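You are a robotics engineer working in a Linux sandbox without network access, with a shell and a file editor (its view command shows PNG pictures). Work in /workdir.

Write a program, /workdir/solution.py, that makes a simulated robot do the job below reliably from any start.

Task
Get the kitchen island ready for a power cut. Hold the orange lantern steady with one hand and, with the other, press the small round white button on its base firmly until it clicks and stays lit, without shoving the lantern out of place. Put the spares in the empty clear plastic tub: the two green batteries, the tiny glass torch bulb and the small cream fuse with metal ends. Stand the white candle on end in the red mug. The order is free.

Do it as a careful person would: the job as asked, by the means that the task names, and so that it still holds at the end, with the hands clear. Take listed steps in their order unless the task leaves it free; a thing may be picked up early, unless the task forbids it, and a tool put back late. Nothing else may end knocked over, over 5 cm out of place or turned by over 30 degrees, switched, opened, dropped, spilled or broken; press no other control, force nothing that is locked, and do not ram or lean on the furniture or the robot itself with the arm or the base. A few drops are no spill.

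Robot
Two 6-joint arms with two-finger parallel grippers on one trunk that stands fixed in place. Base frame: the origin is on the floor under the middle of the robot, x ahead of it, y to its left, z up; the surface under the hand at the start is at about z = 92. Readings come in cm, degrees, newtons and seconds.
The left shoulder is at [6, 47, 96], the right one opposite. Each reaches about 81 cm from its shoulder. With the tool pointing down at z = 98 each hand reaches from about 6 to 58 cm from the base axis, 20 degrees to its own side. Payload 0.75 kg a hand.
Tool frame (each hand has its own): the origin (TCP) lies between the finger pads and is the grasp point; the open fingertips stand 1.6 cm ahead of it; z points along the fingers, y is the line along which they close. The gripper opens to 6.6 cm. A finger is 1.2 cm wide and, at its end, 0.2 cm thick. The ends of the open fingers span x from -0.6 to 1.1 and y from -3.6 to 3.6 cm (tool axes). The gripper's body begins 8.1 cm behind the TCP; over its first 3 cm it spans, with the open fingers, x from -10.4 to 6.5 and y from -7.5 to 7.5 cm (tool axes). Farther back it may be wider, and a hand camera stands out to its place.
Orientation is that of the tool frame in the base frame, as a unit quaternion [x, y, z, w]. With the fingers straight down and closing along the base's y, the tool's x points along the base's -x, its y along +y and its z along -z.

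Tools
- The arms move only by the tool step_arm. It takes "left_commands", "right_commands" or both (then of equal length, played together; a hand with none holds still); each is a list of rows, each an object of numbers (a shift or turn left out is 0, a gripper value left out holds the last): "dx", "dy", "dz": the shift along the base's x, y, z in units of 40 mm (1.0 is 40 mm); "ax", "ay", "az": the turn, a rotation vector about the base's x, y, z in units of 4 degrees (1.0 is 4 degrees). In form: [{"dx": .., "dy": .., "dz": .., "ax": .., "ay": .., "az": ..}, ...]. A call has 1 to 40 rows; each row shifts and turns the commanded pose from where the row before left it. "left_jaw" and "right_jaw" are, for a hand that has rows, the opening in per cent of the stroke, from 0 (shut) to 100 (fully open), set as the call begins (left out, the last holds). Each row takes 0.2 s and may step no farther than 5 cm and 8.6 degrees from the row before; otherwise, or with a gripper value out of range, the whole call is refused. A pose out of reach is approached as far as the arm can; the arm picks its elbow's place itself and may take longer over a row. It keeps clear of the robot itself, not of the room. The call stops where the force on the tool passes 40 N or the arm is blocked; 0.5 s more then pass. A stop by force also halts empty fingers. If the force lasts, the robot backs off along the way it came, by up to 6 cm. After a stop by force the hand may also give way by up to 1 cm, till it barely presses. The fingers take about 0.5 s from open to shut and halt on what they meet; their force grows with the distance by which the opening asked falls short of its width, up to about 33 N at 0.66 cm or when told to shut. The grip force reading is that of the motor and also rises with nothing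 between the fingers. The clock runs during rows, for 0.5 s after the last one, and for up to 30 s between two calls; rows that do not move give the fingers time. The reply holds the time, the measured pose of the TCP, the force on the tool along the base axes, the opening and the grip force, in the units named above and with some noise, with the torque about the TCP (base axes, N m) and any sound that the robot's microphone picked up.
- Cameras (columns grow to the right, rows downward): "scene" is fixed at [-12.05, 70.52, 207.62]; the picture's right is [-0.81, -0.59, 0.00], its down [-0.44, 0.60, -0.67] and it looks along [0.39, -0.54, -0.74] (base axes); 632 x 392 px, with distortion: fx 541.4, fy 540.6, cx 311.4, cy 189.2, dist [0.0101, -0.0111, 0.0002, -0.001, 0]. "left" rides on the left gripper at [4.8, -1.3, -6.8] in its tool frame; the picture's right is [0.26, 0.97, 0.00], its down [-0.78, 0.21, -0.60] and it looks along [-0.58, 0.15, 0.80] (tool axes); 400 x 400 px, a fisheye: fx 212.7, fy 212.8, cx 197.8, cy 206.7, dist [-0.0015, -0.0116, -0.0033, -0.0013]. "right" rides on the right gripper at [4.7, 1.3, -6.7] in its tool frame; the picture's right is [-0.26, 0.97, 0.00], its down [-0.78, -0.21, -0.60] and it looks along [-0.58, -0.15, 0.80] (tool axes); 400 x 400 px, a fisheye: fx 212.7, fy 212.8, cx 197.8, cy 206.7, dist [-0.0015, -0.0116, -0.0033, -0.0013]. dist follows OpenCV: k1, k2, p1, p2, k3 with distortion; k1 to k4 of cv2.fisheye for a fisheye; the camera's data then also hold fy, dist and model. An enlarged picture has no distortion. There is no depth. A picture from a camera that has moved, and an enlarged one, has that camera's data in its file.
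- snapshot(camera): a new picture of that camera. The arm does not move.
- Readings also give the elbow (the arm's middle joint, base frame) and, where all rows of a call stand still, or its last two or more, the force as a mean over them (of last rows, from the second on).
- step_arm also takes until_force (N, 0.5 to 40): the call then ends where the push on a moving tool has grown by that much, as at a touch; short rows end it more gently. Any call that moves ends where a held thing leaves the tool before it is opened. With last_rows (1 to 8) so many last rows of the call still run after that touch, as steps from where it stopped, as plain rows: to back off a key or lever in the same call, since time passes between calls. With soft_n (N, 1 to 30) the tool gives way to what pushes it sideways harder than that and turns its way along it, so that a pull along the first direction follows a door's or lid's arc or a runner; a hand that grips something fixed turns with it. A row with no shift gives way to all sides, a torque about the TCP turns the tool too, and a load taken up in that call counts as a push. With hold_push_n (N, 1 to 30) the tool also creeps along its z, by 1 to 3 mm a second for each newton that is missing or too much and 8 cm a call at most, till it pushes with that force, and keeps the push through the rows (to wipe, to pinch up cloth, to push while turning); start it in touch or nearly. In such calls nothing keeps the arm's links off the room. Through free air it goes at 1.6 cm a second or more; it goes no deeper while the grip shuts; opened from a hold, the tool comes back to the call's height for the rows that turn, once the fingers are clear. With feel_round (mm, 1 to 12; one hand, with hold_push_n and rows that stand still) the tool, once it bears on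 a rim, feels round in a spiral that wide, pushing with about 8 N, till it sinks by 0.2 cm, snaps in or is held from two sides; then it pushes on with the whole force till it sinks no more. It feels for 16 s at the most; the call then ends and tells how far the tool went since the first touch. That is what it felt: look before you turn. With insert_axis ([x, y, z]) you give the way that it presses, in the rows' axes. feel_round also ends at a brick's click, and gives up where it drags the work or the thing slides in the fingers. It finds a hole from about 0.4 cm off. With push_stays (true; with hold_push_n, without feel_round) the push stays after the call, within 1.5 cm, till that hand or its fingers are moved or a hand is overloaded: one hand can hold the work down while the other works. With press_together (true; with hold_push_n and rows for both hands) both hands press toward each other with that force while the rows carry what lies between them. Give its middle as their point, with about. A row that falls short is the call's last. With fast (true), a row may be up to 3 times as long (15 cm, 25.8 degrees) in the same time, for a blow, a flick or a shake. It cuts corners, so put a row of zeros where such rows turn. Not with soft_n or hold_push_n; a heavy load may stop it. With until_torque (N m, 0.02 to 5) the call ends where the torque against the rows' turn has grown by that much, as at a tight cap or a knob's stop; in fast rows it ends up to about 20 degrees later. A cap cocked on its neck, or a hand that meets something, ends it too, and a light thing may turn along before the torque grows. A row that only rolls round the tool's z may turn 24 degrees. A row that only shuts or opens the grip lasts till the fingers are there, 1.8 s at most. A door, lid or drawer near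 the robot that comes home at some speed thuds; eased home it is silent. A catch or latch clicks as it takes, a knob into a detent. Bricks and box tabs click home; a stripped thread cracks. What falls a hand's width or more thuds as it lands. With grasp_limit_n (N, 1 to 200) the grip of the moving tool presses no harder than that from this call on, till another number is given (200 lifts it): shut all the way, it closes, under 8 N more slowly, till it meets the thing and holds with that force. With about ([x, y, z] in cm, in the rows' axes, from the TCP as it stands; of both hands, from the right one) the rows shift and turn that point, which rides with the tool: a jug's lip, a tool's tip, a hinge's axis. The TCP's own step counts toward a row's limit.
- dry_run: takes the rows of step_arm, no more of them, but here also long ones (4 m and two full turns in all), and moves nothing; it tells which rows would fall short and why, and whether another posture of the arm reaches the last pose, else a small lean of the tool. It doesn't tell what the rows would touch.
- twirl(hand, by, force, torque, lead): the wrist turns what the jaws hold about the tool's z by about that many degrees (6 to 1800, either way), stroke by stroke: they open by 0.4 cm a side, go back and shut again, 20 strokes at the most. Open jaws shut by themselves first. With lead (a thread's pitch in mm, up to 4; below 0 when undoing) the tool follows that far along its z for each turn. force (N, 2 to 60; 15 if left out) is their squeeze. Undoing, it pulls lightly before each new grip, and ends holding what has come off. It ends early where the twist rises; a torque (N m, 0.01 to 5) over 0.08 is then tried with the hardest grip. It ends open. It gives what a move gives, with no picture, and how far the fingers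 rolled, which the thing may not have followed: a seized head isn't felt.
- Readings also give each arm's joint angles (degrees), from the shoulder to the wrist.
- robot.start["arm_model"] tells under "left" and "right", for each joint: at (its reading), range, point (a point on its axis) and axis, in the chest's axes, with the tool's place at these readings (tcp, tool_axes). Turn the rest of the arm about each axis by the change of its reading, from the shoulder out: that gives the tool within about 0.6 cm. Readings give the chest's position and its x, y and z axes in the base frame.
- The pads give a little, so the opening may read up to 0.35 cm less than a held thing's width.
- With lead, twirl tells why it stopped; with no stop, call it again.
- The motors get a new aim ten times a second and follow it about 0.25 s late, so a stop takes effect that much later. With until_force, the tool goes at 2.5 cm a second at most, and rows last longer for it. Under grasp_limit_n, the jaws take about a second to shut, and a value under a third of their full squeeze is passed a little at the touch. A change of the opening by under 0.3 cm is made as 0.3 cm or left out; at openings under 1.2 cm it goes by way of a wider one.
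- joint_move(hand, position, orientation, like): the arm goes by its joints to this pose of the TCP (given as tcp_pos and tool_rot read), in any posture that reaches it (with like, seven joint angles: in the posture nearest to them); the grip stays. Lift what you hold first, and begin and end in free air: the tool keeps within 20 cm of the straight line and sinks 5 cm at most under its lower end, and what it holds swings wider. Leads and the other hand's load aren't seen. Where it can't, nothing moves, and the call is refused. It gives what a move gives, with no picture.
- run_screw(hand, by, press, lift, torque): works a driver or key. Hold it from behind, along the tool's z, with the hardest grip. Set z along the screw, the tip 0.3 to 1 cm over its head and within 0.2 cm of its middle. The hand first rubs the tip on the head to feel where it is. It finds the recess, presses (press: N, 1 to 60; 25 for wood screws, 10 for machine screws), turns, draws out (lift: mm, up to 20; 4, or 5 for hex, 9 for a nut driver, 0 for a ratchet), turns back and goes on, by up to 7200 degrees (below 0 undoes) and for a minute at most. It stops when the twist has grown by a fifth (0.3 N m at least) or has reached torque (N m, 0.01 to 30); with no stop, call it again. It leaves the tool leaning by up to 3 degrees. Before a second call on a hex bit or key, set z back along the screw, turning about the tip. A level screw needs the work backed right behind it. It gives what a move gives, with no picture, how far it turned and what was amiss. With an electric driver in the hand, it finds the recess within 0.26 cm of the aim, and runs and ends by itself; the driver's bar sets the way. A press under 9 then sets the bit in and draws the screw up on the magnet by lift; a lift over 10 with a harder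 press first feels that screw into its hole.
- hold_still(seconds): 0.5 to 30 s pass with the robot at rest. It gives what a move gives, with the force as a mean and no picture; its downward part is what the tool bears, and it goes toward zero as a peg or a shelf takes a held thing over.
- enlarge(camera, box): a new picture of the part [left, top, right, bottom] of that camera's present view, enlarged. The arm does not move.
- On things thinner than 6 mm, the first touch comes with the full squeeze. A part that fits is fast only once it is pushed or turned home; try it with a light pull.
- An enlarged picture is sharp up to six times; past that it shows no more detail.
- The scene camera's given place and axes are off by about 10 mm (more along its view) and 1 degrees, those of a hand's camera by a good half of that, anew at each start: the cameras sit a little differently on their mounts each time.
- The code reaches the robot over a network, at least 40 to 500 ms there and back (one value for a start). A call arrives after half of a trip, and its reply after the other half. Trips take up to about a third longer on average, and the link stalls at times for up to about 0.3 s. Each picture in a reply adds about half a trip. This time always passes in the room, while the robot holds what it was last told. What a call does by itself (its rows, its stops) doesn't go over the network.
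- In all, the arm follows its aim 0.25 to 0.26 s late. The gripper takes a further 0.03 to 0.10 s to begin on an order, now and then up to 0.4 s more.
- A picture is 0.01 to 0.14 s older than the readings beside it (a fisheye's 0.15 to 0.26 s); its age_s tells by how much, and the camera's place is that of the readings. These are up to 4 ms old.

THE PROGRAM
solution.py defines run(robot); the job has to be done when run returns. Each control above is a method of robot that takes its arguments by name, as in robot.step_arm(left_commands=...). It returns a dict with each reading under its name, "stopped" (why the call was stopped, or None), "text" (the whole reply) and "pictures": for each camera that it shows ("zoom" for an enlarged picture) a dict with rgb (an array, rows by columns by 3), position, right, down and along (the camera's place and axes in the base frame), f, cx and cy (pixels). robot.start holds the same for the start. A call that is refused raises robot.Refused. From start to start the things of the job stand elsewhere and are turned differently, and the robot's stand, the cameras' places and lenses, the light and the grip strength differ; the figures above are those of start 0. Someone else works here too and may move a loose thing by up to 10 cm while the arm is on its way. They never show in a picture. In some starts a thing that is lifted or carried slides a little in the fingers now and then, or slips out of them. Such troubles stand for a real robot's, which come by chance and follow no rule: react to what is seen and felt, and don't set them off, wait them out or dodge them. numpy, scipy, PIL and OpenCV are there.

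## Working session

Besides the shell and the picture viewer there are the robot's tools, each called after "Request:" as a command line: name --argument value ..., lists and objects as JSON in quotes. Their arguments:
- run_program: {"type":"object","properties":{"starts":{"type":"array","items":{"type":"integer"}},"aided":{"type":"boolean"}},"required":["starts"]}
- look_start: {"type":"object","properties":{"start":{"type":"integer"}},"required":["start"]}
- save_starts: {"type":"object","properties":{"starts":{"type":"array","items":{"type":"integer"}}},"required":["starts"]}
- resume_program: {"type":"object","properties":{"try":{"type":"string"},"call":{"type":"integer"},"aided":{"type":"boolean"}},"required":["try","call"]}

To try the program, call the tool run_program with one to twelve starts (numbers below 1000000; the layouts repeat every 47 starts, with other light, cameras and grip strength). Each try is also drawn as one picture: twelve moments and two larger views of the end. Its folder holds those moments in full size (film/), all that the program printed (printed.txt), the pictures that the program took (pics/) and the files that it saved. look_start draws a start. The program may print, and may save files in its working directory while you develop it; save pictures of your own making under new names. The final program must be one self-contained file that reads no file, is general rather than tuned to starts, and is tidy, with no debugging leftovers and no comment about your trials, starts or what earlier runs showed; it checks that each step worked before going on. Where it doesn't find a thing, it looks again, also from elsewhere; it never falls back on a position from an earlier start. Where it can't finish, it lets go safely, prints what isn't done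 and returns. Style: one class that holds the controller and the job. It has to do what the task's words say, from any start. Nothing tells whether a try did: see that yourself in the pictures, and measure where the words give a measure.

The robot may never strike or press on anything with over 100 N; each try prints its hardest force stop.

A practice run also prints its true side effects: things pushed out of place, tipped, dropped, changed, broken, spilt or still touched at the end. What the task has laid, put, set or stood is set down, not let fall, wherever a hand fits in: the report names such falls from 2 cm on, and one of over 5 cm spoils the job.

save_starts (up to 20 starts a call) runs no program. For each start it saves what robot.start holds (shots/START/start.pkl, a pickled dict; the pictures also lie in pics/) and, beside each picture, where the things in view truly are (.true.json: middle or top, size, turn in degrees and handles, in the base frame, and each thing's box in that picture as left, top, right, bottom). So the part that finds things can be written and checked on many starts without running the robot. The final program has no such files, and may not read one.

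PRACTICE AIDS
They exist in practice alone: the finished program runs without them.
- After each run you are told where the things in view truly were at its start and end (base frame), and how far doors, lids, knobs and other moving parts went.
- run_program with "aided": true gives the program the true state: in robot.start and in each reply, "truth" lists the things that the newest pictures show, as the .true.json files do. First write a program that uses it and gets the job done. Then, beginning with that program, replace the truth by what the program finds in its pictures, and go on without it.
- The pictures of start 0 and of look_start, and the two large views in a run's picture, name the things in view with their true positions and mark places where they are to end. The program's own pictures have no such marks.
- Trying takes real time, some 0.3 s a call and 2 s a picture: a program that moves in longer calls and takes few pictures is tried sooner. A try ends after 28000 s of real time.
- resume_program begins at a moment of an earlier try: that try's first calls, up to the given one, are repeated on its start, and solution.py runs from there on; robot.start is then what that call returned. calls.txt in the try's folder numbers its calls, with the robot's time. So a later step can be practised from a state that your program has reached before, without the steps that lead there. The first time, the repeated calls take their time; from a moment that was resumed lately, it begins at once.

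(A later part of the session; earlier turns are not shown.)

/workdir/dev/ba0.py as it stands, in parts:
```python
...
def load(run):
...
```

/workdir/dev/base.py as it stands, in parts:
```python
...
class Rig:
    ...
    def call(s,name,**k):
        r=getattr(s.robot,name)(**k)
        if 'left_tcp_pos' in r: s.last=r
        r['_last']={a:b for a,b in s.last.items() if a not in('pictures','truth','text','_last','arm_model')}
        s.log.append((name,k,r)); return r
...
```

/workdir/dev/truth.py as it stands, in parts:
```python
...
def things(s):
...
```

View /workdir/dev/m.png

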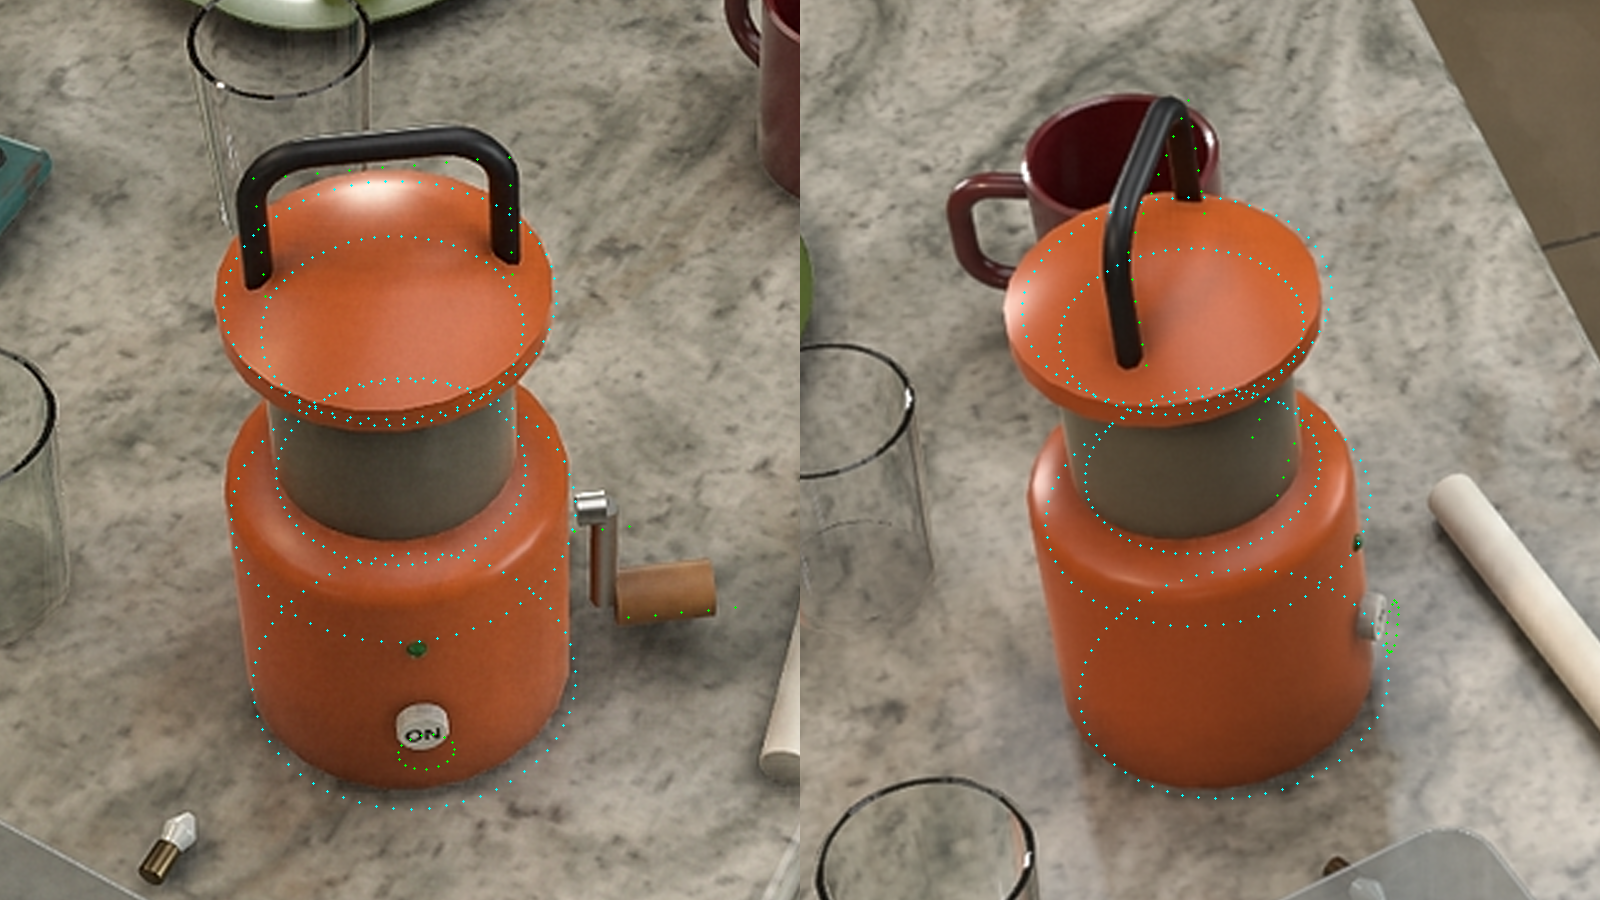

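```bash
mkdir -p /workdir/src; cd /workdir/src; cat > 00_head.py <<'E'
"""Gets the kitchen island ready for a power cut.

The scene camera's pictures are joined into a chart of the worktop's grain.
Each hand picture is matched to that chart, which tells where the hand truly
is. Things are found by fitting simple solids to their colours and edges, and
every move is planned against those solids.

Lengths are in cm, angles in degrees and forces in N, all in the base frame.
"""
from types import SimpleNamespace

import cv2
import numpy as np
from scipy.optimize import least_squares, minimize
from scipy.spatial.transform import Rotation

TOP = 92.0                              # height of the worktop
UP = np.array([0.0, 0.0, 1.0])
DOWN = np.diag([-1.0, 1.0, -1.0])       # the tool, pointing straight down
CELL = 0.12                             # size of a cell of the chart
CHART_LOW = np.array([20.0, -80.0])
CHART_SHAPE = (600, 1320)
WORK_LOW, WORK_HIGH = np.array([28.0, -62.0]), np.array([74.0, 60.0])

STROKE = 6.6                            # full opening of a gripper
TIP = np.array([0.25, 0.0, 1.6])        # middle of the fingertips, tool frame
TIP_HALF_WIDTH = 0.5


class Setback(Exception):
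    """A step did not work and may be tried afresh."""
E
cat > 10_geom.py <<'E'


# ---------------------------------------------------------------- geometry

def unit(v):
    v = np.asarray(v, float)
    return v / (np.linalg.norm(v, axis=-1, keepdims=True) + 1e-12)


def length(v):
    return np.sqrt(np.sum(np.square(v), axis=-1))


def turn(vector):
    """The rotation matrix of a rotation vector."""
    return Rotation.from_rotvec(vector, degrees=True).as_matrix()


def turn_between(start, end):
    """The rotation vector that takes one orientation to another."""
    return Rotation.from_matrix(end @ np.swapaxes(start, -1, -2)).as_rotvec(degrees=True)


def about(axis, angle):
    """Rotation matrices about the x (0), y (1) or z (2) axis."""
    angle = np.radians(angle)
    i, j = (axis + 1) % 3, (axis + 2) % 3
    matrix = np.zeros(np.shape(angle) + (3, 3))
    matrix[..., axis, axis] = 1
    matrix[..., i, i] = matrix[..., j, j] = np.cos(angle)
    matrix[..., j, i] = np.sin(angle)
    matrix[..., i, j] = -np.sin(angle)
    return matrix


def heading(angle):
    return about(2, angle)[..., 0]


def bearing(v):
    return np.degrees(np.arctan2(v[..., 1], v[..., 0]))


def wrap(angle):
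    return (angle + 180) % 360 - 180


def frame(z, y):
    """Tool orientations that point along z and close as nearly as may be along y."""
    z = unit(z)
    x = unit(np.cross(y, z))
    return np.stack(np.broadcast_arrays(x, np.cross(z, x), z), axis=-1)


def at_height(point, height):
    return np.array([point[0], point[1], TOP + height])


def ring(centre, axis, radius, count=24):
    a = unit(np.cross(axis, UP if abs(unit(axis)[2]) < 0.9 else [1.0, 0, 0]))
    b = np.cross(unit(axis), a)
    angle = np.linspace(0, 2 * np.pi, count, endpoint=False)[:, None]
    return centre + radius * (a * np.cos(angle) + b * np.sin(angle))


# -------------------------------------------------------------- kinematics

def make_arm(name, start):
    """An arm's dimensions and state. Mirrored joints are given a common sense."""
    model = start["arm_model"][name]
    joints = [i for i, (low, high) in enumerate(model["range"]) if high > low]
    points, axes = np.array(model["point"])[joints], np.array(model["axis"])[joints]
    shoulder, elbow, wrist, tcp = points[1], points[2], points[4], np.array(model["tcp"])
    sense = np.ones(6)
    sense[[0, 3, 5]] = np.sign([axes[0] @ UP, axes[3] @ (wrist - elbow), axes[5] @ (tcp - wrist)])
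    q = np.array(model["at"])[joints] * sense
    lean = np.degrees(np.arctan2((elbow - shoulder) @ heading(q[0]), (elbow - shoulder)[2]))
    limits = np.sort(np.array(model["range"])[joints] * sense[:, None], axis=1)
    return SimpleNamespace(
        name=name, joints=joints, sense=sense, low=limits[:, 0], high=limits[:, 1],
        shoulder=shoulder + start["chest position"], crook=lean - q[1],
        links=length([elbow - shoulder, wrist - elbow, tcp - wrist]),
        aim=q, offsets=np.zeros(6), slip=np.zeros(6), fixes=[],
        eye=np.zeros(3), opening=STROKE, load=None)


def chain(arm, q):
    """Elbow, wrist and TCP positions, and the forearm's and the tool's orientations."""
    q = np.asarray(q, float)
    swing = about(2, q[..., 0])
    elbow = arm.shoulder + arm.links[0] * (swing @ about(1, q[..., 1] + arm.crook))[..., 2]
    forearm = swing @ about(1, q[..., 1] + q[..., 2]) @ about(2, q[..., 3])
    wrist = elbow + arm.links[1] * forearm[..., 2]
    tool = forearm @ about(1, q[..., 4]) @ about(2, q[..., 5])
    return elbow, wrist, wrist + arm.links[2] * tool[..., 2], forearm, tool


def forward(arm, q):
    _, _, tcp, _, tool = chain(arm, q)
    return tcp, tool


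def inverse(arm, tcp, tool, branch):
    """Joint angles for tool poses; branch is the sign of the wrist's bend."""
    upper, lower, hand = arm.links
    reach = tcp - hand * tool[..., 2] - arm.shoulder
    span = length(reach)
    bend = np.arccos(np.clip((span ** 2 - upper ** 2 - lower ** 2) / (2 * upper * lower), -1, 1))
    lean = np.arccos(reach[..., 2] / span) - np.arctan2(lower * np.sin(bend), upper + lower * np.cos(bend))
    swing, lean, bend = bearing(reach), np.degrees(lean), np.degrees(bend)
    rest = np.swapaxes(about(2, swing) @ about(1, lean + bend), -1, -2) @ tool
    roll = np.arctan2(branch * rest[..., 1, 2], branch * rest[..., 0, 2])
    pitch = branch * np.arccos(np.clip(rest[..., 2, 2], -1, 1))
    spin = np.arctan2(branch * rest[..., 2, 1], -branch * rest[..., 2, 0])
    return np.stack([swing, lean - arm.crook, bend + arm.crook, *np.degrees([roll, pitch, spin])], axis=-1)


def comfort(arm, q):
    """Degrees to the nearest joint limit or singular posture; negative if there is none to spare."""
    motor = q - arm.offsets
    limits = np.minimum(motor - arm.low - 4, arm.high - 4 - motor).min(axis=-1)
    elbow = np.minimum(q[..., 2] - arm.crook - 9, 150 - q[..., 2])
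    return np.minimum(limits, np.minimum(elbow, np.abs(q[..., 4]) - 11))


def joint_torques(arm, q, force):
    """The torques (N m) with which the fingertips exert a force."""
    elbow, wrist, tcp, forearm, tool = chain(arm, q)
    across = about(2, q[0])[:, 1]
    axes = np.array([UP, across, across, forearm[:, 2], forearm[:, 1], tool[:, 2]])
    levers = tcp + tool @ TIP - np.array([arm.shoulder, arm.shoulder, elbow, wrist, wrist, wrist])
    return np.cross(axes, levers) @ force / 100


def trail(arm, q):
    """How far the aim leads each joint when it last moved backward, and when forward."""
    reach = length((chain(arm, q)[1] - arm.shoulder)[:2])
    return (np.array([-0.2, -0.45 - 0.036 * reach, -0.8, -0.3, -0.4, -0.3]),
            np.array([0.2, -0.17, 0.15, 0.3, 0.22, 0.3]))


# -------------------------------------------------------------- collisions

def hand_spheres(arm, opening):
    """Spheres (x, y, z, radius) in the tool frame that cover the hand."""
    side = 1 if arm.shoulder[1] < 0 else -1
    spheres = [(0, 0, -20, 4.0), (0, 0, -15.5, 3.8), (-1, 0, -11.5, 3.3), (-5, 0, -11.3, 2.2),
               (-8.2, 0, -11, 3.2), (5.2, 1.45 * side, -7.6, 1.4), (3.3, 1.45 * side, -8.1, 0.8)]
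    spheres += [(x, y, -8.5, 1.45) for x in (-1.2, 1.2) for y in np.linspace(-6.4, 6.4, 7)]
    for back, radius in ((0.15, 0.15), (0.7, 0.26), (1.4, 0.4), (2.3, 0.58), (3.5, 0.82), (5.0, 1.12), (7.0, 1.3)):
        spread = min(TIP_HALF_WIDTH + 0.35 * back, 2.8) - radius
        middle = TIP[0] * max(0.0, 1 - back / 7)
        spheres += [(middle + x, sign * (opening / 2 + radius), TIP[2] - back, radius)
                    for x in (-spread, 0, spread) for sign in (-1, 1)]
    return np.array(spheres, float)


def arm_spheres(arm, q, opening, load=None):
    """Centres and radii of the spheres that cover an arm, its hand and its load."""
    elbow, wrist, tcp, _, tool = chain(arm, q)
    local = hand_spheres(arm, opening)
    if load is not None:
        local = np.vstack([local, load])
    hand = tcp[..., None, :] + local[:, :3] @ np.swapaxes(tool, -1, -2)
    links = [arm.shoulder + (elbow - arm.shoulder) * t for t in (0.6, 0.8, 1.0)]
    links += [elbow + (wrist - elbow) * t for t in (0.17, 0.33, 0.5, 0.67, 0.83)]
    centres = np.concatenate([np.stack(links, axis=-2), hand], axis=-2)
    return centres, np.r_[np.full(len(links), 3.8), local[:, 3]]


def box_distance(*excess):
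    """Signed distance from a box, given how far a point lies beyond each pair of sides."""
    excess = np.stack(excess, axis=-1)
    return length(np.maximum(excess, 0)) + np.minimum(excess.max(axis=-1), 0)


def column(centre, radius, low, high):
    """An upright cylinder between two heights over the worktop, as a distance function."""
    return lambda p: box_distance(length(p[..., :2] - centre[:2]) - radius,
                                  np.abs(p[..., 2] - TOP - (low + high) / 2) - (high - low) / 2)


def rod(start, end, radius):
    """A rod with round ends, as a distance function."""
    def distance(p):
        along = np.clip((p - start) @ (end - start) / (length(end - start) ** 2 + 1e-9), 0, 1)
        return length(p - start - along[..., None] * (end - start)) - radius
    return distance


def worktop(p):
    return p[..., 2] - TOP


def clearance(centres, radii, solids):
    """The least gap between sets of spheres and any of the solids."""
    gap = np.full(centres.shape[:-2], 50.0)
    for solid in solids:
        gap = np.minimum(gap, (solid(centres) - radii).min(axis=-1))
    return gap
E
cat > 20_views.py <<'E'


# ------------------------------------------------------- cameras and chart

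def make_view(picture):
    """A picture with its camera; seen marks the pixels that show the room."""
    rgb = picture["rgb"]
    return SimpleNamespace(
        rgb=rgb, seen=np.ones(rgb.shape[:2], np.uint8), cues={}, white=None,
        position=np.array(picture["position"], float),
        axes=Rotation.from_matrix(np.stack([picture[a] for a in ("right", "down", "along")], 1)).as_matrix(),
        focal=np.array([picture["f"], picture.get("fy", picture["f"])]),
        centre=np.array([picture["cx"], picture["cy"]]),
        model=picture.get("model"), dist=picture.get("dist"))


def moved(view, change):
    """The view with its camera shifted and turned."""
    return SimpleNamespace(**{**vars(view), "position": view.position + change[:3],
                              "axes": turn(change[3:]) @ view.axes})


def project(view, points):
    x, y, z = np.moveaxis((points - view.position) @ view.axes, -1, 0)
    k = view.dist
    if view.model == "fisheye":
        off = np.hypot(x, y) + 1e-9
        angle = np.minimum(np.arctan2(off, z), 1.5)
        a2 = angle ** 2
        scale = angle * (1 + a2 * (k[0] + a2 * (k[1] + a2 * (k[2] + a2 * k[3])))) / off
        x, y = x * scale, y * scale
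    else:
        x, y = x / np.maximum(z, 0.1), y / np.maximum(z, 0.1)
        if view.model == "radial":
            r2 = np.minimum(x * x + y * y, 2)
            scale = 1 + r2 * (k[0] + r2 * (k[1] + r2 * k[4]))
            x, y = (x * scale + 2 * k[2] * x * y + k[3] * (r2 + 2 * x * x),
                    y * scale + k[2] * (r2 + 2 * y * y) + 2 * k[3] * x * y)
    return view.centre + view.focal * np.stack([x, y], axis=-1)


def sample(image, pixels):
    """An image's values at some pixels; zero outside it."""
    pixels = np.clip(pixels, -9, 9999).astype(np.float32)
    grid = pixels.reshape(-1, pixels.shape[-2], 2) if pixels.ndim > 1 else pixels[None, None]
    values = cv2.remap(image.astype(np.float32, copy=False), grid, None, cv2.INTER_LINEAR)
    return values.reshape(pixels.shape[:-1] + image.shape[2:])


def blur(image, sigma):
    return cv2.GaussianBlur(image.astype(np.float32, copy=False), (0, 0), sigma)


def masked_blur(image, mask, sigma):
    return blur(image * mask, sigma) / (blur(mask, sigma) + 1e-3)


def grow(mask, radius):
    """A mask widened by some pixels, or narrowed if the radius is negative."""
    kernel = cv2.getStructuringElement(cv2.MORPH_ELLIPSE, (2 * abs(radius) + 1,) * 2)
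    return (cv2.dilate if radius > 0 else cv2.erode)(mask.astype(np.uint8), kernel)


def paint(canvas, pixels, value):
    """Fills the convex outline of some pixels."""
    hull = cv2.convexHull(np.round(np.clip(pixels, -3000, 3000) * 16).astype(np.int32))
    cv2.fillConvexPoly(canvas, hull, value, cv2.LINE_8, 4)


def finger_outline(side, opening):
    """Points along the edges of one finger, in the tool frame."""
    back = np.linspace(0, 7.5, 16)
    spread = np.minimum(TIP_HALF_WIDTH + 0.36 * back, 2.9)
    middle = TIP[0] * (1 - back / 7.5)
    faces = (0.05 * back, np.minimum(0.15 + 0.43 * back, 2.7))
    return np.vstack([np.stack([middle + edge * spread, side * (opening / 2 + face), TIP[2] - back], 1)
                      for edge in (-1, 1) for face in faces])


def plane_grid(low, shape, height=0.0, cell=CELL):
    x, y = np.meshgrid(*(low[i] + cell * np.arange(shape[i]) for i in (0, 1)), indexing="ij")
    return np.stack([x, y, np.full_like(x, TOP + height)], axis=-1)


def footprint(view, slope=2.2):
    """The window of the chart that a view shows well, its points, pixels and valid cells."""
    coarse = plane_grid(CHART_LOW, np.array(CHART_SHAPE) // 12, cell=12 * CELL)

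    def shown(points):
        pixels, ray = project(view, points), points - view.position
        return pixels, (sample(view.seen, pixels) > 0.99) & (length(ray[..., :2]) < -slope * ray[..., 2])

    cells = 12 * np.argwhere(shown(coarse)[1])
    if len(cells) < 8:
        return None
    low, high = np.maximum(cells.min(0) - 12, 0), np.minimum(cells.max(0) + 12, CHART_SHAPE)
    points = plane_grid(CHART_LOW + CELL * low, high - low)
    return (slice(low[0], high[0]), slice(low[1], high[1])), points, *shown(points)


def worktop_colour(view):
    """The colour of the worktop in a view: the commonest bright, greyish one on its plane."""
    points = plane_grid(WORK_LOW, (WORK_HIGH - WORK_LOW).astype(int) * 2, cell=0.5)
    pixels = project(view, points)
    colours = sample(view.rgb, pixels)[sample(view.seen, pixels) > 0.99]
    if len(colours) < 200:
        colours = view.rgb[view.seen > 0].astype(float)
    level = colours.mean(1)
    grey = np.ptp(colours, axis=1) < 0.33 * level + 1
    if grey.sum() < 50:
        return np.full(3, 170.0)
    return np.median(colours[grey & (level > 0.72 * np.percentile(level[grey], 85))], axis=0)


def tones(view):
    """Per pixel and relative to the worktop: log brightness, log red/green and log green/blue."""
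    if "tones" not in view.cues:
        logs = np.log((view.rgb + np.float32(6)) / (view.white + 6).astype(np.float32))
        view.cues["tones"] = np.stack([np.log(np.exp(logs).mean(2)), logs[..., 0] - logs[..., 1],
                                       logs[..., 1] - logs[..., 2]], axis=-1)
    return view.cues["tones"]


def grain(view):
    """The worktop's grain as seen from above: window, points, pixels, pattern and valid cells."""
    found = footprint(view)
    if found is None:
        return None
    window, points, pixels, valid = found
    tone = sample(tones(view), pixels)
    soft = blur(tone, 1.5)
    valid = grow(valid & (soft[..., 0] > -0.85) & (length(soft[..., 1:]) < 0.17), -2).astype(np.float32)
    detail = masked_blur(tone[..., 0], valid, 1.2) - masked_blur(tone[..., 0], valid, 5)
    strength = np.sqrt(masked_blur(detail ** 2, valid, 12) + 5e-5)
    return window, points, pixels, np.clip(detail / strength, -2, 2) * valid, valid


def match_grain(chart, view, search, half):
    """Finds patches of a view in the chart. Gives where they seem to lie, where they do, and their number."""
    found = grain(view)
    if found is None:
        return np.zeros((0, 3)), np.zeros((0, 3)), 0
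    window, points, _, pattern, valid = found
    padded = cv2.copyMakeBorder(chart, *[search + half] * 4, cv2.BORDER_CONSTANT, value=0)
    usable = cv2.blur(valid * (chart[window] != 0), (2 * half,) * 2, borderType=cv2.BORDER_CONSTANT) > 0.65
    usable[:half], usable[-half:], usable[:, :half], usable[:, -half:] = False, False, False, False
    stride = int(np.clip(np.sqrt(usable.sum() / 220), half // 2, 40))
    tried = stride * np.argwhere(usable[::stride, ::stride])
    seems, lies = [], []
    for i, j in tried:
        patch = pattern[i - half:i + half, j - half:j + half]
        row, col, size = i + window[0].start, j + window[1].start, 2 * (search + half)
        fit = cv2.matchTemplate(padded[row:row + size, col:col + size], patch, cv2.TM_CCORR)
        a, b = np.unravel_index(fit.argmax(), fit.shape)
        if 0 < min(a, b) and max(a, b) < 2 * search and fit[a, b] > 0.3 * np.sum(patch ** 2):
            fine = [(low - high) / (2 * (low - 2 * peak + high) - 1e-9)
                    for low, peak, high in (fit[a - 1:a + 2, b], fit[a, b - 1:b + 2])]
            seems.append(points[i, j])
            lies.append(points[i, j] + CELL * np.array([a - search + fine[0], b - search + fine[1], 0]))
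    return np.array(seems), np.array(lies), len(tried)


def register(chart, view, doubt):
    """Corrects a hand camera's pose by the chart, or gives None if the match is poor.

    doubt is how many times the usual error the pose may be off.
    """
    change, spread = np.zeros(6), doubt * np.array([0.5, 0.5, 0.5, 1.0, 1.0, 1.0])
    for search, half, tolerance in ((int(20 * doubt), 18, 0.2 + 0.1 * doubt), (9, 13, 0.2), (4, 13, 0.15)):
        guess = moved(view, change)
        seems, lies, tried = match_grain(chart, guess, search, half)
        if len(seems) < 10:
            return None
        agree = cv2.findHomography(seems[:, :2], lies[:, :2], cv2.RANSAC, tolerance, maxIters=6000)[1].ravel() > 0
        if agree.sum() < 10:
            return None
        points, pixels = lies[agree], project(guess, seems[agree])
        change = least_squares(lambda c: np.r_[(project(moved(view, c), points) - pixels).ravel() / 1.5, c / spread],
                               change, loss="soft_l1", f_scale=0.5).x
    fixed = moved(view, change)
    misfit = np.median(length(project(fixed, points) - pixels))
    if len(points) < max(14, 0.45 * tried) or misfit > 1.5 or np.abs(change / spread).max() > 5:
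        return None
    fixed.points, fixed.pixels = points, pixels
    return fixed


def finger_corners(opening):
    """The corners of both fingertips that face the hand camera, in the tool frame."""
    return np.array([TIP + [TIP_HALF_WIDTH, side * (opening / 2 + 0.1), 0] for side in (-1, 1)])


def camera_offset(views, opening):
    """How far a hand camera sits from its given place, judged by where it sees the open fingertips.

    The views are given in the tool frame. Only the fingers are dark in all of them.
    """
    level = np.max([tones(view)[..., 0] for view in views], axis=0)
    level = cv2.resize(np.exp(np.minimum(level, 0)), None, fx=4, fy=4, interpolation=cv2.INTER_CUBIC)
    view, corners, found = views[0], finger_corners(opening), []
    blobs = cv2.connectedComponents(grow(grow(level < 0.55, -3), 3))[1]
    for side, corner in zip((-1, 1), corners):
        expected = project(view, corner)
        edges = unit(project(view, corner + np.array([[-1, 0, 0], [0.36, 0.43 * side, -1]])) - expected)
        rows, cols = np.nonzero(blobs)
        pixels = (np.stack([cols, rows], 1) - 1.5) / 4
        labels = blobs[rows, cols]
        body = length(pixels - project(view, corner + [0, 0.9 * side, -2.5])) < 45
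        if not body.any():
            return None
        pixels = pixels[(labels == np.bincount(labels[body]).argmax()) & (length(pixels - expected) < 60)]
        if not len(pixels):
            return None
        ahead = pixels @ -unit(edges.sum(0))
        found.append(pixels[ahead > ahead.max() - 0.3].mean(0))
    fit = least_squares(lambda shift: (project(view, corners - shift) - found).ravel(), np.zeros(3))
    return fit.x if np.abs(fit.fun).max() < 2.5 and length(fit.x) < 2.2 else None
E
```

```text
(no output)
```

```bash
cd /workdir/src; cat > 40_ctrl.py <<'E'


# ----------------------------------------------------------------- the job

class PowerCutJob:
    """Drives both arms, keeps track of the things and does the job."""

    def __init__(self, robot):
        self.robot, self.reply = robot, robot.start
        self.random = np.random.default_rng(0)
        self.arms = [make_arm(name, robot.start) for name in ("left", "right")]
        for arm in self.arms:
            camera, (tcp, tool) = make_view(robot.start["pictures"][arm.name]), self.read_pose(arm)
            arm.lens, arm.lens_axes = (camera.position - tcp) @ tool, tool.T @ camera.axes
        self.scene_error = np.zeros(6)
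        self.chart = np.zeros(CHART_SHAPE, np.float32)
        self.edge = WORK_LOW[0]
        self.views, self.things, self.clutter = [], [], []

    # -- readings

    def call(self, control, **arguments):
        reply = getattr(self.robot, control)(**arguments)
        if "left_tcp_pos" in reply:
            self.reply = reply
        return reply

    def other(self, arm):
        return self.arms[arm is self.arms[0]]

    def width(self, arm):
        return self.reply[f"{arm.name}_width"]

    def read_pose(self, arm):
        return (np.array(self.reply[f"{arm.name}_tcp_pos"]),
                Rotation.from_quat(self.reply[f"{arm.name}_tool_rot"]).as_matrix())

    def read_joints(self, arm, pose=None):
        """The motors' angles, refined by the tool's pose, which reads more finely."""
        q = np.array(self.reply[f"{arm.name}_joint angles"])[arm.joints] * arm.sense
        fine = inverse(arm, *(pose or self.read_pose(arm)), np.sign(q[4]))
        return fine if np.abs(fine - q).max() < 1.0 else q

    def joints(self, arm):
        return self.read_joints(arm) + arm.offsets

    def pose(self, arm, q=None):
        """The best estimate of the tool's true pose."""
        tcp, tool = forward(arm, self.joints(arm) if q is None else q)
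        return tcp + arm.slip[:3], turn(arm.slip[3:]) @ tool

    def solve(self, arm, tcp, tool, branch):
        return inverse(arm, tcp - arm.slip[:3], turn(-arm.slip[3:]) @ tool, branch)

    # -- moving

    def send(self, arm, aims, rest=1, **options):
        """Leads the aim through some joint angles, the first of which it is at."""
        tcp, tool = forward(arm, np.array(aims))
        steps = np.hstack([np.diff(tcp, axis=0), turn_between(tool[:-1], tool[1:])]) if len(aims) > 1 else []
        rows = []
        for step in steps:
            parts = int(max(length(step[:3]) / 4.8, length(step[3:]) / 8.3)) + 1
            rows += [dict(zip(("dx", "dy", "dz", "ax", "ay", "az"), (step / 4 / parts).tolist()))] * parts
        rows += [{"dx": 0.0}] * rest
        for first in range(0, len(rows), 40):
            reply = self.call("step_arm", **{f"{arm.name}_commands": rows[first:first + 40]}, **options)
            if reply["stopped"]:
                raise Setback(f"the {arm.name} arm was stopped: {reply['stopped']}")
        return reply

    def drive(self, arm, path, pace=2.8, **options):
        """Follows a path of joint angles at some cm a row, leading each joint by its friction."""
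        last = turned = self.joints(arm)
        aims = [last - arm.offsets + trail(arm, last, arm.way)]
        for goal in path:
            tcp, tool = forward(arm, np.linspace(last, goal, 9))
            extent = max(length(np.diff(tcp, axis=0)).sum(), length(turn_between(tool[:-1], tool[1:])).sum() / 2.4,
                         np.abs(goal - last).max() / 2.8)
            for q in np.linspace(last, goal, int(extent / pace) + 2)[1:]:
                clear = np.abs(q - turned) > 0.08
                arm.way, turned = np.where(clear, np.sign(q - turned), arm.way), np.where(clear, q, turned)
                aims.append(q - arm.offsets + trail(arm, q, arm.way))
            last = goal
        return self.send(arm, aims, **options)

    def line(self, arm, q, tcp, tool, count=None):
        """Joint angles along the straight way from a posture to a tool pose."""
        start, facing = self.pose(arm, q)
        swing = turn_between(facing, tool)
        count = count or int(max(length(tcp - start), length(swing) / 3)) + 1
        share = np.linspace(0, 1, count + 1)[1:, None]
        return self.solve(arm, start + share * (tcp - start), turn(share * swing) @ facing, np.sign(q[4]))

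    def glide(self, arm, tcp, tool=None, pace=1.0, within=0.15):
        """Moves the tool straight to a pose and corrects what the soft joints leave over."""
        tool = self.pose(arm)[1] if tool is None else tool
        for _ in range(4):
            here = self.joints(arm)
            path = self.line(arm, here, tcp, tool)
            if np.abs(np.diff(np.vstack([here, path]), axis=0)).max() > 25:
                raise Setback(f"the {arm.name} arm cannot move straight there")
            self.drive(arm, path, pace)
            reached, facing = self.pose(arm)
            if length(reached - tcp) < within and length(turn_between(facing, tool)) < 8 * within:
                break

    def set_jaw(self, arm, opening, force=200):
        """Opens or shuts a gripper and gives the width it comes to."""
        self.send(arm, [self.joints(arm)], rest=6 if force < 200 else 3, grasp_limit_n=force,
                  **{f"{arm.name}_jaw": float(np.clip(100 * opening / STROKE, 0, 100))})
        arm.opening = self.width(arm)
        return arm.opening

    # -- planning

    def solids(self, arm, without=(), surface=True):
        """All that an arm has to keep clear of."""
        other = self.other(arm)
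        solids = arm_solids(other, self.joints(other)) + self.clutter + [worktop] * surface
        for thing in self.things:
            if not any(thing is left_out for left_out in without):
                solids += thing_solids(thing)
        return solids

    def gap(self, arm, q, solids, opening=None):
        """The least gap that postures leave to the solids and to the arm itself."""
        centres, radii = arm_spheres(arm, q, arm.opening if opening is None else opening, arm.load)
        return np.minimum(clearance(centres, radii, solids), own_gap(arm, q, centres, radii) + 1.5)

    def route(self, arm, goal, margin=2.5):
        """A clear path of straight legs in joint space, or None."""
        start, solids = self.joints(arm), self.solids(arm)
        ends = np.array([start, goal])
        end_tcps, end_gaps = forward(arm, ends)[0], self.gap(arm, ends, solids)

        def clear(a, b):
            q = np.linspace(a, b, int(np.abs(b - a).max() / 2.5) + 3)
            tcp = forward(arm, q)[0]
            away = length(tcp[:, None] - end_tcps)
            needed = np.minimum(margin, (end_gaps - 0.3 + 0.12 * away).min(1))
            inward = np.minimum(self.edge + 4, (end_tcps[:, 0] - 1 + 0.2 * away).min(1))
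            over = tcp[:, 0] > (inward if arm.load is not None else 10)
            return over.all() and (self.gap(arm, q, solids) > needed).all()

        if clear(start, goal):
            return [goal]
        weights = np.array([2.0, 1.5, 1.2, 0.5, 0.7, 0.3])
        for spread in (12, 25, 45):
            vias = start + self.random.random((500, 1)) * (goal - start) + self.random.normal(0, spread, (500, 6)) / weights
            vias = vias[comfort(arm, vias) > 0]
            vias = vias[self.gap(arm, vias, solids) > margin]
            vias = vias[np.argsort(length(weights * (vias - start)) + length(weights * (vias - goal)))][:70]
            reached, reaching = [], []
            for via in vias:
                out, back = clear(start, via), clear(via, goal)
                if out and back:
                    return [via, goal]
                reached, reaching = reached + [via] * out, reaching + [via] * back
            for a in reached[:6]:
                for b in reaching[:6]:
                    if clear(a, b):
                        return [a, b, goal]
        return None

    def travel(self, arm, goal):
        """Moves an arm to a posture by a clear way."""
        path = self.route(arm, goal)
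        if path is None:
            raise Setback(f"the {arm.name} arm has no clear way")
        self.drive(arm, path)
        if np.abs(self.joints(arm) - goal).max() > 8:
            motor = goal - arm.offsets
            tcp, tool = forward(arm, motor)
            self.call("joint_move", hand=arm.name, position=tcp.tolist(),
                      orientation=Rotation.from_matrix(tool).as_quat().tolist(),
                      like=np.insert(motor * arm.sense, 2, 0).tolist())

    def postures(self, arm, tcp, tool):
        """For each tool pose, the more comfortable of the wrist's two postures, and its comfort."""
        both = np.array([self.solve(arm, tcp, tool, branch) for branch in (1, -1)])
        ease = comfort(arm, both)
        bent_down = (ease[0] > 3) & (np.abs(both[0, ..., 3]) < 125) | (ease[0] >= ease[1])
        return np.where(bent_down[..., None], both[0], both[1]), np.where(bent_down, ease[0], ease[1])

    def effort(self, arm, q):
        """A small cost for postures far from the present one."""
        return np.abs(q - self.joints(arm)) @ [1, 1, 1, 1, 1, 0.6] / 100 + (q[..., 4] * self.joints(arm)[4] < 0)

    def rest_posture(self, arm):
        """The folded posture that hides least of the worktop from the scene camera."""
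        swings = np.sign(arm.shoulder[1]) * np.arange(-15, 91, 15)
        postures = np.array([[swing, -35, 95, 0, 100, 0] for swing in swings], float)
        camera = self.robot.start["pictures"]["scene"]["position"]
        rays = unit(plane_grid(WORK_LOW, (WORK_HIGH - WORK_LOW).astype(int) // 4, cell=4).reshape(-1, 3) - camera)
        centres, radii = arm_spheres(arm, postures, STROKE)
        miss = length(np.cross((centres - camera)[:, :, None], rays)) - radii[:, None]
        return postures[np.argmin((miss < 2).any(1).sum(1) + np.abs(swings) / 15)]

    def park(self, arm):
        goal = self.rest_posture(arm)
        if np.abs(self.joints(arm) - goal).max() > 12:
            self.travel(arm, goal)
E
python3 - <<'E'
import re
p='/workdir/src/10_geom.py'; s=open(p).read()
s=s.replace('''        aim=q, offsets=np.zeros(6), slip=np.zeros(6), fixes=[],
        eye=np.zeros(3), opening=STROKE, load=None)''','''        way=np.ones(6), offsets=np.zeros(6), slip=np.zeros(6), fixes=[],
        lens=None, lens_axes=None, lens_error=np.zeros(3), opening=STROKE, load=None)''')
s=s[:s.index('def trail(')]+'''def trail(arm, q, way):
    """How far the aim has to lead each joint that moves forward (way 1) or backward (-1)."""
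    reach = length((chain(arm, q)[1] - arm.shoulder)[:2])
    return np.where(way > 0, [0.2, -0.17, 0.15, 0.3, 0.22, 0.3], [-0.2, -0.45 - 0.036 * reach, -0.8, -0.3, -0.4, -0.3])


'''+s[s.index('# -------------------------------------------------------------- collisions'):]
s=s.replace('''        along = np.clip((p - start) @ (end - start) / (length(end - start) ** 2 + 1e-9), 0, 1)
''','''        along = np.clip(np.sum((p - start) * (end - start), axis=-1) / (length(end - start) ** 2 + 1e-9), 0, 1)
''')
s+='''

def arm_solids(arm, q):
    """An arm at rest, as solids for the other one to avoid."""
    elbow, wrist, tcp, _, tool = chain(arm, q)
    half = arm.opening / 2 + 1
    rods = [((0, 0, -20), (0, 0, -11.5), 4.0), ((-3, 0, -11), (-8.2, 0, -11), 3.2),
            ((0, -6, -8.5), (0, 6, -8.5), 2.7), ((0, 0, -8), (5.2, 0, -7.6), 2.9),
            ((0, -half, -4.5), (0, half, -4.5), 3.0), ((0, -half, 0.3), (0, half, 0.3), 1.4)]
    return ([rod(arm.shoulder, elbow, 4.5), rod(elbow, wrist, 4.0)]
            + [rod(tcp + tool @ start, tcp + tool @ end, radius) for start, end, radius in rods])


def own_gap(arm, q, centres, radii):
    """The gap between a hand, with its load, and the links of its own arm."""
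    elbow, wrist = (point[..., None, :] for point in chain(arm, q)[:2])
    links = [rod(elbow, wrist, 2.8), rod(arm.shoulder, elbow, 4.0), rod(arm.shoulder - 12 * UP, arm.shoulder, 9.0)]
    return clearance(centres[..., 11:, :], radii[11:], links)
'''
open(p,'w').write(s)
E
cat > 50_see.py <<'E'

    # -- seeing

    def mask_arms(self, view, own=None):
        """Marks the robot's arms as hiding the room, then takes the view's colour balance."""
        for arm in self.arms:
            q = self.joints(arm)
            centres, radii = arm_spheres(arm, q, arm.opening, arm.load)
            if arm is own:
                tcp, tool = self.pose(arm)
                for side in (-1, 1):
                    paint(view.seen, project(view, tcp + finger_outline(side, arm.opening) @ tool.T), 0)
                first = len(radii) - (0 if arm.load is None else len(arm.load))
                centres, radii = np.vstack([centres[:8], centres[first:]]), np.r_[radii[:8], radii[first:]]
            for centre, radius in zip(centres, radii + 0.6 * (arm is not own)):
                if unit(centre - view.position) @ view.axes[:, 2] > 0.3:
                    paint(view.seen, project(view, ring(centre, centre - view.position, 1.15 * radius, 12)), 0)
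        if view.model == "fisheye":
            rows, cols = np.indices(view.seen.shape)
            off_centre = np.hypot(cols - view.centre[0], rows - view.centre[1])
            view.seen[(off_centre > view.focal[0]) | (rows > view.centre[1] + 0.58 * view.focal[1])] = 0
        view.seen = grow(view.seen, -2)
        view.white = worktop_colour(view)
        return view

    def scene_picture(self, picture):
        return moved(make_view(picture), self.scene_error)

    def scene_view(self, points, detail=0.09):
        """One view of some points, joined from enlargements that resolve detail cm."""
        whole = self.scene_picture(self.robot.start["pictures"]["scene"])
        size = np.array(whole.rgb.shape[1::-1])
        zoom = np.clip(np.median(length(points - whole.position)) / whole.focal[0] / detail, 1.2, 5.8)
        pixels = np.clip(project(whole, points.reshape(-1, 3)), 0, size - 1)
        pixels = pixels[((pixels > 0) & (pixels < size - 1)).all(1)]
        if len(pixels) < 3:
            return None
        tile, low, high = size / zoom, pixels.min(0) - 2, pixels.max(0) + 2
        tiles = []
        for top in spaced(low[1], high[1], tile[1]):
            row = pixels[(pixels[:, 1] >= top) & (pixels[:, 1] <= top + tile[1]), 0]
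            for left in spaced(row.min() - 2, row.max() + 2, tile[0]) if len(row) else ():
                corner = np.clip([left, top], 0, size - tile)
                box = np.round(np.r_[corner, corner + tile]).astype(int).tolist()
                tiles.append(self.scene_picture(self.call("enlarge", camera="scene", box=box)["pictures"]["zoom"]))
        return self.mask_arms(tiles[0] if len(tiles) == 1 else mosaic(tiles, whole))

    def hand_picture(self, arm, picture):
        """A hand camera's picture, placed where the camera is thought to be."""
        view = make_view(picture)
        read_tool = view.axes @ arm.lens_axes.T
        view.motors = self.read_joints(arm, (view.position - read_tool @ arm.lens, read_tool))
        tcp, tool = self.pose(arm, view.motors + arm.offsets)
        view.position, view.axes = tcp + tool @ (arm.lens + arm.lens_error), tool @ arm.lens_axes
        view.arm, view.points = arm, None
        return self.mask_arms(view, arm)

    def tool_of(self, view):
        """The tool's pose, from the pose of its camera."""
        tool = view.axes @ view.arm.lens_axes.T
        return view.position - tool @ (view.arm.lens + view.arm.lens_error), tool

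    def learn_pose(self, view):
        """Refits an arm's joint offsets to all its registered views, and keeps what the newest leaves over."""
        arm = view.arm
        arm.fixes.append((view.motors, *self.tool_of(view)))
        motors, tcps, tools = (np.array(part) for part in zip(*arm.fixes))

        def misfit(offsets):
            tcp, tool = forward(arm, motors + offsets)
            return np.hstack([tcps - tcp, turn_between(tool, tools)])

        arm.offsets = least_squares(lambda offsets: np.r_[(misfit(offsets) / POSE_SPREAD).ravel(), offsets / JOINT_SPREAD],
                                    arm.offsets, loss="soft_l1").x
        arm.slip = misfit(arm.offsets)[-1]

    def extend_chart(self, view):
        """Adds what a view shows of the grain where the chart has none yet."""
        found = grain(view)
        if found is not None:
            window, points, _, pattern, _ = found
            steep = length((points - view.position)[..., :2]) < (view.position[2] - TOP) * (2.2 if view.model is None else 1.2)
            self.chart[window] = np.where((self.chart[window] == 0) & steep, pattern, self.chart[window])

    def snap(self, arm):
        """Takes a hand picture and, where the chart allows, corrects the hand's pose by it."""
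        view = self.hand_picture(arm, self.call("snapshot", camera=arm.name)["pictures"][arm.name])
        fixed = register(self.chart, view, 1.0 if len(arm.fixes) > 2 else 2.5)
        if fixed is None:
            return view
        self.learn_pose(fixed)
        if fixed.position[2] > TOP + 14:
            self.extend_chart(fixed)
        return fixed

    def vantage(self, arm, point, distance, toward=-UP, slant=30, without=()):
        """A posture from which the hand camera sees a point well, looking roughly along toward, or None."""
        count = 2500
        rays = unit(toward + self.random.normal(0, np.radians(slant) / 1.5, (count, 3)))
        beside_fingers = unit(arm.lens_axes @ [0, -0.42, 1])
        tools = frame(rays, self.random.normal(size=(count, 3))) @ frame(beside_fingers, [0, 1.0, 0]).T
        lenses = point - rays * distance * self.random.uniform(0.9, 1.25, (count, 1))
        q, ease = self.postures(arm, lenses - tools @ arm.lens, tools)
        cost = length(rays - toward) * 60 / slant + self.effort(arm, q) + 0.1 * np.maximum(12 - ease, 0)
        solids = self.solids(arm, without, surface=False)
        for i in [i for i in np.argsort(cost) if ease[i] > 2][:150]:
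            sight = np.linspace(point - 2.5 * rays[i], lenses[i], 25)
            if clearance(sight, 0, solids) > 0.7 and self.gap(arm, q[i], self.solids(arm)) > 3:
                return q[i]
        return None

    def look_at(self, arm, point, distance, **options):
        """Brings a hand camera to see a point and takes a picture, or gives None."""
        posture = self.vantage(arm, point, distance, **options)
        if posture is None:
            return None
        self.travel(arm, posture)
        return self.snap(arm)

    # -- the first survey

    def survey(self):
        """Charts the worktop, calibrates the cameras and finds the things."""
        glimpses = [self.hand_picture(arm, self.robot.start["pictures"][arm.name]) for arm in self.arms]
        for arm in self.arms:
            folded = self.rest_posture(arm)
            self.drive(arm, [np.r_[self.joints(arm)[0], folded[1:]], folded])
        scene = self.scene_view(plane_grid(WORK_LOW, (WORK_HIGH - WORK_LOW).astype(int) // 2 + 1, cell=2))
        self.extend_chart(scene)
        self.edge = front_edge(self.chart)
        self.find_lantern(scene)
        views = [register(self.chart, view, 3.0) for view in glimpses]
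        for arm, glimpse, first in zip(self.arms, glimpses, views[:]):
            if first is not None:
                self.learn_pose(first)
            own = [glimpse]
            for inward, aside in ((18, 42), (17, 22), (9, 6)):
                spot = at_height([self.edge + inward, aside * np.sign(arm.shoulder[1])], 0)
                own.append(self.look_at(arm, spot, 30))
            self.park(arm)
            own = [view for view in own if view is not None]
            self.calibrate_lens(arm, own)
            views += own[1:]
        self.views = self.calibrate_scene(scene, [view for view in views if view is not None and view.points is not None])

    def calibrate_lens(self, arm, views):
        """Finds where the hand camera truly sits on its hand."""
        for _ in range(3):
            in_tool = [SimpleNamespace(**{**vars(view), "position": arm.lens, "axes": arm.lens_axes}) for view in views]
            error = camera_offset(in_tool, arm.opening)
            if error is not None:
                arm.lens_error = error
                return
            spot = at_height([self.edge + 8, arm.shoulder[1] * self.random.uniform(0.7, 1.1)], 0)
            views = views + [view for view in [self.look_at(arm, spot, 18)] if view is not None]
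        raise Setback(f"the {arm.name} camera does not show the fingertips")

    def calibrate_scene(self, scene, views):
        """Fits the scene camera's pose to the hand views, redraws the chart and gives all views anew."""
        picks = [np.linspace(0, len(view.points) - 1, 40).astype(int) for view in views]

        def placed(values):
            camera, result = moved(scene, values[:6]), []
            for i, view in enumerate(views):
                arm, first = view.arm, 6 + 6 * (view.arm is self.arms[1])
                tcp, tool = forward(arm, view.motors + values[first:first + 6])
                rays = (view.points[picks[i]] - scene.position) @ scene.axes @ camera.axes.T
                lens = SimpleNamespace(**{**vars(view), "position": tcp + tool @ (arm.lens + arm.lens_error),
                                          "axes": tool @ arm.lens_axes})
                result.append((moved(lens, values[18 + 6 * i:24 + 6 * i]),
                               camera.position + rays * (TOP - camera.position[2]) / rays[:, 2:]))
            return result

        spread = np.r_[np.ones(6), JOINT_SPREAD, JOINT_SPREAD, np.tile(POSE_SPREAD, len(views))]

        def misfit(values):
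            errors = [project(view, points) - view.pixels[pick] for (view, points), pick in zip(placed(values), picks)]
            return np.r_[np.ravel(errors) / 0.7, values / spread]

        start = np.r_[np.zeros(6), self.arms[0].offsets, self.arms[1].offsets, np.zeros(6 * len(views))]
        values = least_squares(misfit, start, method="lm", x_scale=spread, max_nfev=12 * len(start)).x
        self.scene_error = values[:6]
        scene, views = moved(scene, values[:6]), [view for view, _ in placed(values)]
        self.chart[:] = 0
        for arm in self.arms:
            arm.fixes = []
        for view in [scene] + views:
            self.extend_chart(view)
        for view in views:
            self.learn_pose(view)
        self.edge = front_edge(self.chart)
        return [scene] + views
E
cat >> 20_views.py <<'E'


def front_edge(chart):
    """The x of the worktop's edge that faces the robot."""
    covered = (chart != 0).mean(axis=1)
    return CHART_LOW[0] + CELL * np.argmax(covered > 0.5 * covered.max()) - 0.3


def spaced(low, high, size):
    """Where to begin pieces of a size so that they cover a range and overlap a little."""
    count = max(1, int(np.ceil((high - low - 0.06 * size) / (0.94 * size))))
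    return np.linspace(low, high - size, count) if count > 1 else [(low + high - size) / 2]


def mosaic(tiles, whole):
    """Joins enlargements of one camera, evening out their exposure by its whole picture."""
    focal = tiles[0].focal
    corners = np.array([(corner - tile.centre) / tile.focal * focal for tile in tiles
                        for corner in (np.zeros(2), np.array(tile.rgb.shape[1::-1]))])
    centre, size = -corners.min(0), tuple(np.ptp(corners, axis=0).astype(int).tolist())
    total, weight = np.zeros(size[::-1] + (3,), np.float32), np.zeros(size[::-1], np.float32)
    for tile in tiles:
        rows, cols = tile.rgb.shape[:2]
        pixels = np.stack(np.meshgrid(np.arange(8, cols, 8), np.arange(8, rows, 8)), axis=-1).astype(float)
        rays = np.dstack([(pixels - tile.centre) / tile.focal, np.ones(pixels.shape[:2])]) @ tile.axes.T
        own, wanted = sample(blur(tile.rgb, 2), pixels), sample(whole.rgb, project(whole, tile.position + 100 * rays))
        usable = (own.min(2) > 40) & (own.max(2) < 245) & (wanted.min(2) > 40)
        gain = np.median(wanted[usable] / own[usable], axis=0) if usable.sum() > 20 else np.ones(3)
        scale = focal / tile.focal
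        warp = np.c_[np.diag(scale), centre - scale * tile.centre]
        inside = np.minimum.outer(np.minimum(np.arange(rows), np.arange(rows)[::-1]),
                                  np.minimum(np.arange(cols), np.arange(cols)[::-1]))
        share = cv2.warpAffine(np.clip(inside - 2, 0, 20).astype(np.float32), warp, size)
        total += share[..., None] * cv2.warpAffine((tile.rgb * gain).astype(np.float32), warp, size, flags=cv2.INTER_CUBIC)
        weight += share
    return SimpleNamespace(**{**vars(tiles[0]), "centre": centre, "seen": (weight > 0).astype(np.uint8),
                              "rgb": np.clip(total / np.maximum(weight, 1e-6)[..., None], 0, None)})
E
python3 - <<'E'
p='/workdir/src/00_head.py'; s=open(p).read()
s=s.replace('''TIP_HALF_WIDTH = 0.5
''','''TIP_HALF_WIDTH = 0.5
JOINT_SPREAD = np.array([1.5, 1.0, 1.0, 4.0, 1.5, 2.0])    # likely errors of the joints' readings
POSE_SPREAD = np.array([0.2, 0.2, 0.2, 0.5, 0.5, 0.5])     # likely errors of the pose once those are known
''')
open(p,'w').write(s)
E
cat > 30_things.py <<'E'


# ------------------------------------------------------------------ things

def make_thing(kind, centre, yaw=0.0):
    return SimpleNamespace(kind=kind, centre=np.array(centre, float), yaw=float(yaw))


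def thing_solids(thing):
    return [column(thing.centre, 6.5, 0, 27)]
E
cat > 99_run.py <<'E'


def run(robot):
    PowerCutJob(robot).run()
E
cat > /workdir/dev/build.sh <<'E'
#!/bin/bash
cat /workdir/src/[0-9]*.py > /workdir/dev/job.py && python3 -m py_compile /workdir/dev/job.py
E
chmod +x /workdir/dev/build.sh; /workdir/dev/build.sh
cat > /workdir/dev/harness.py <<'E'
"""Development only: records every call, and replays records."""
import pickle, sys, time, traceback, contextlib, numpy as np
np.set_printoptions(suppress=True,linewidth=200,precision=2)
class Recorder:
    def __init__(s,robot): s._r=robot; s.start=robot.start; s.Refused=robot.Refused; s.log=[('start',{},robot.start)]; s.t=0
    def __getattr__(s,name):
        if name[0]=='_': raise AttributeError(name)
        def call(**k):
            try: r=getattr(s._r,name)(**k)
            except s.Refused as e: s.log.append((name,k,{'refused':str(e)})); print('   REFUSED',name,e); raise
            s.log.append((name,k,r)); s.t=r.get('time',s.t)
            if r.get('stopped'): print('   STOPPED',len(s.log)-1,r['stopped'])
            for a in r:
                if 'sound' in a or 'hear' in a: print('   SOUND',len(s.log)-1,a,r[a])
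            return r
        return call
class End(BaseException): pass
class Replay:
    class Refused(Exception): pass
    def __init__(s,run,stop=None): s.log=pickle.load(open(run+'/log.pkl','rb')); s.start=s.log[0][2]; s.n=0; s.stop=stop or len(s.log)
    def __getattr__(s,name):
        if name[0]=='_': raise AttributeError(name)
        def call(**k):
            s.n+=1
            if s.n>=min(s.stop,len(s.log)): raise End('end')
            n,kk,r=s.log[s.n]
            if n!=name: raise End(f'diverged at {s.n}: {name} vs {n}')
            if 'refused' in r: raise s.Refused(r['refused'])
            return r
        return call
def main(robot,body):
    rec=Recorder(robot); t0=time.time()
    with open('log.txt','w',buffering=1) as f, contextlib.redirect_stdout(f):
        try: body(rec)
        except Exception: traceback.print_exc(file=f); err=traceback.format_exc()[-300:]
        else: err=''
        print('real time',round(time.time()-t0),'cpu',round(time.process_time()))
    pickle.dump(rec.log,open('log.pkl','wb'))
    if err: print(err)
E
cat > /workdir/solution.py <<'E'
import sys; sys.path.insert(0,'/workdir/dev')
from job import *
import harness, pickle
class J(PowerCutJob):
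    def find_lantern(s,scene):
        t=[t for t in s.robot.start['truth'] if t['name']=='wind-up lantern'][0]
        s.things=[make_thing('lantern',t['centre'])]
    def travel(s,arm,goal):
        q0=s.joints(arm); super().travel(arm,goal); print('travel',arm.name,np.round(q0),np.round(goal),'err',s.joints(arm)-goal)
    def snap(s,arm):
        p=s.pose(arm)[0]; v=super().snap(arm); print('snap',arm.name,None if v.points is None else len(v.points),s.pose(arm)[0]-p,'off',arm.offsets,'slip',arm.slip); return v
def body(robot):
    j=J(robot); j.survey()
    print('scene',j.scene_error,'edge',j.edge,[(a.lens_error,a.offsets,a.slip) for a in j.arms])
    for v in j.views: v.cues={}
    pickle.dump(dict(views=j.views,chart=j.chart.astype(np.float16),edge=j.edge,arms=j.arms,scene_error=j.scene_error),open('survey.pkl','wb'))
def run(robot): harness.main(robot,body)
E
```

```text
(no output)
```

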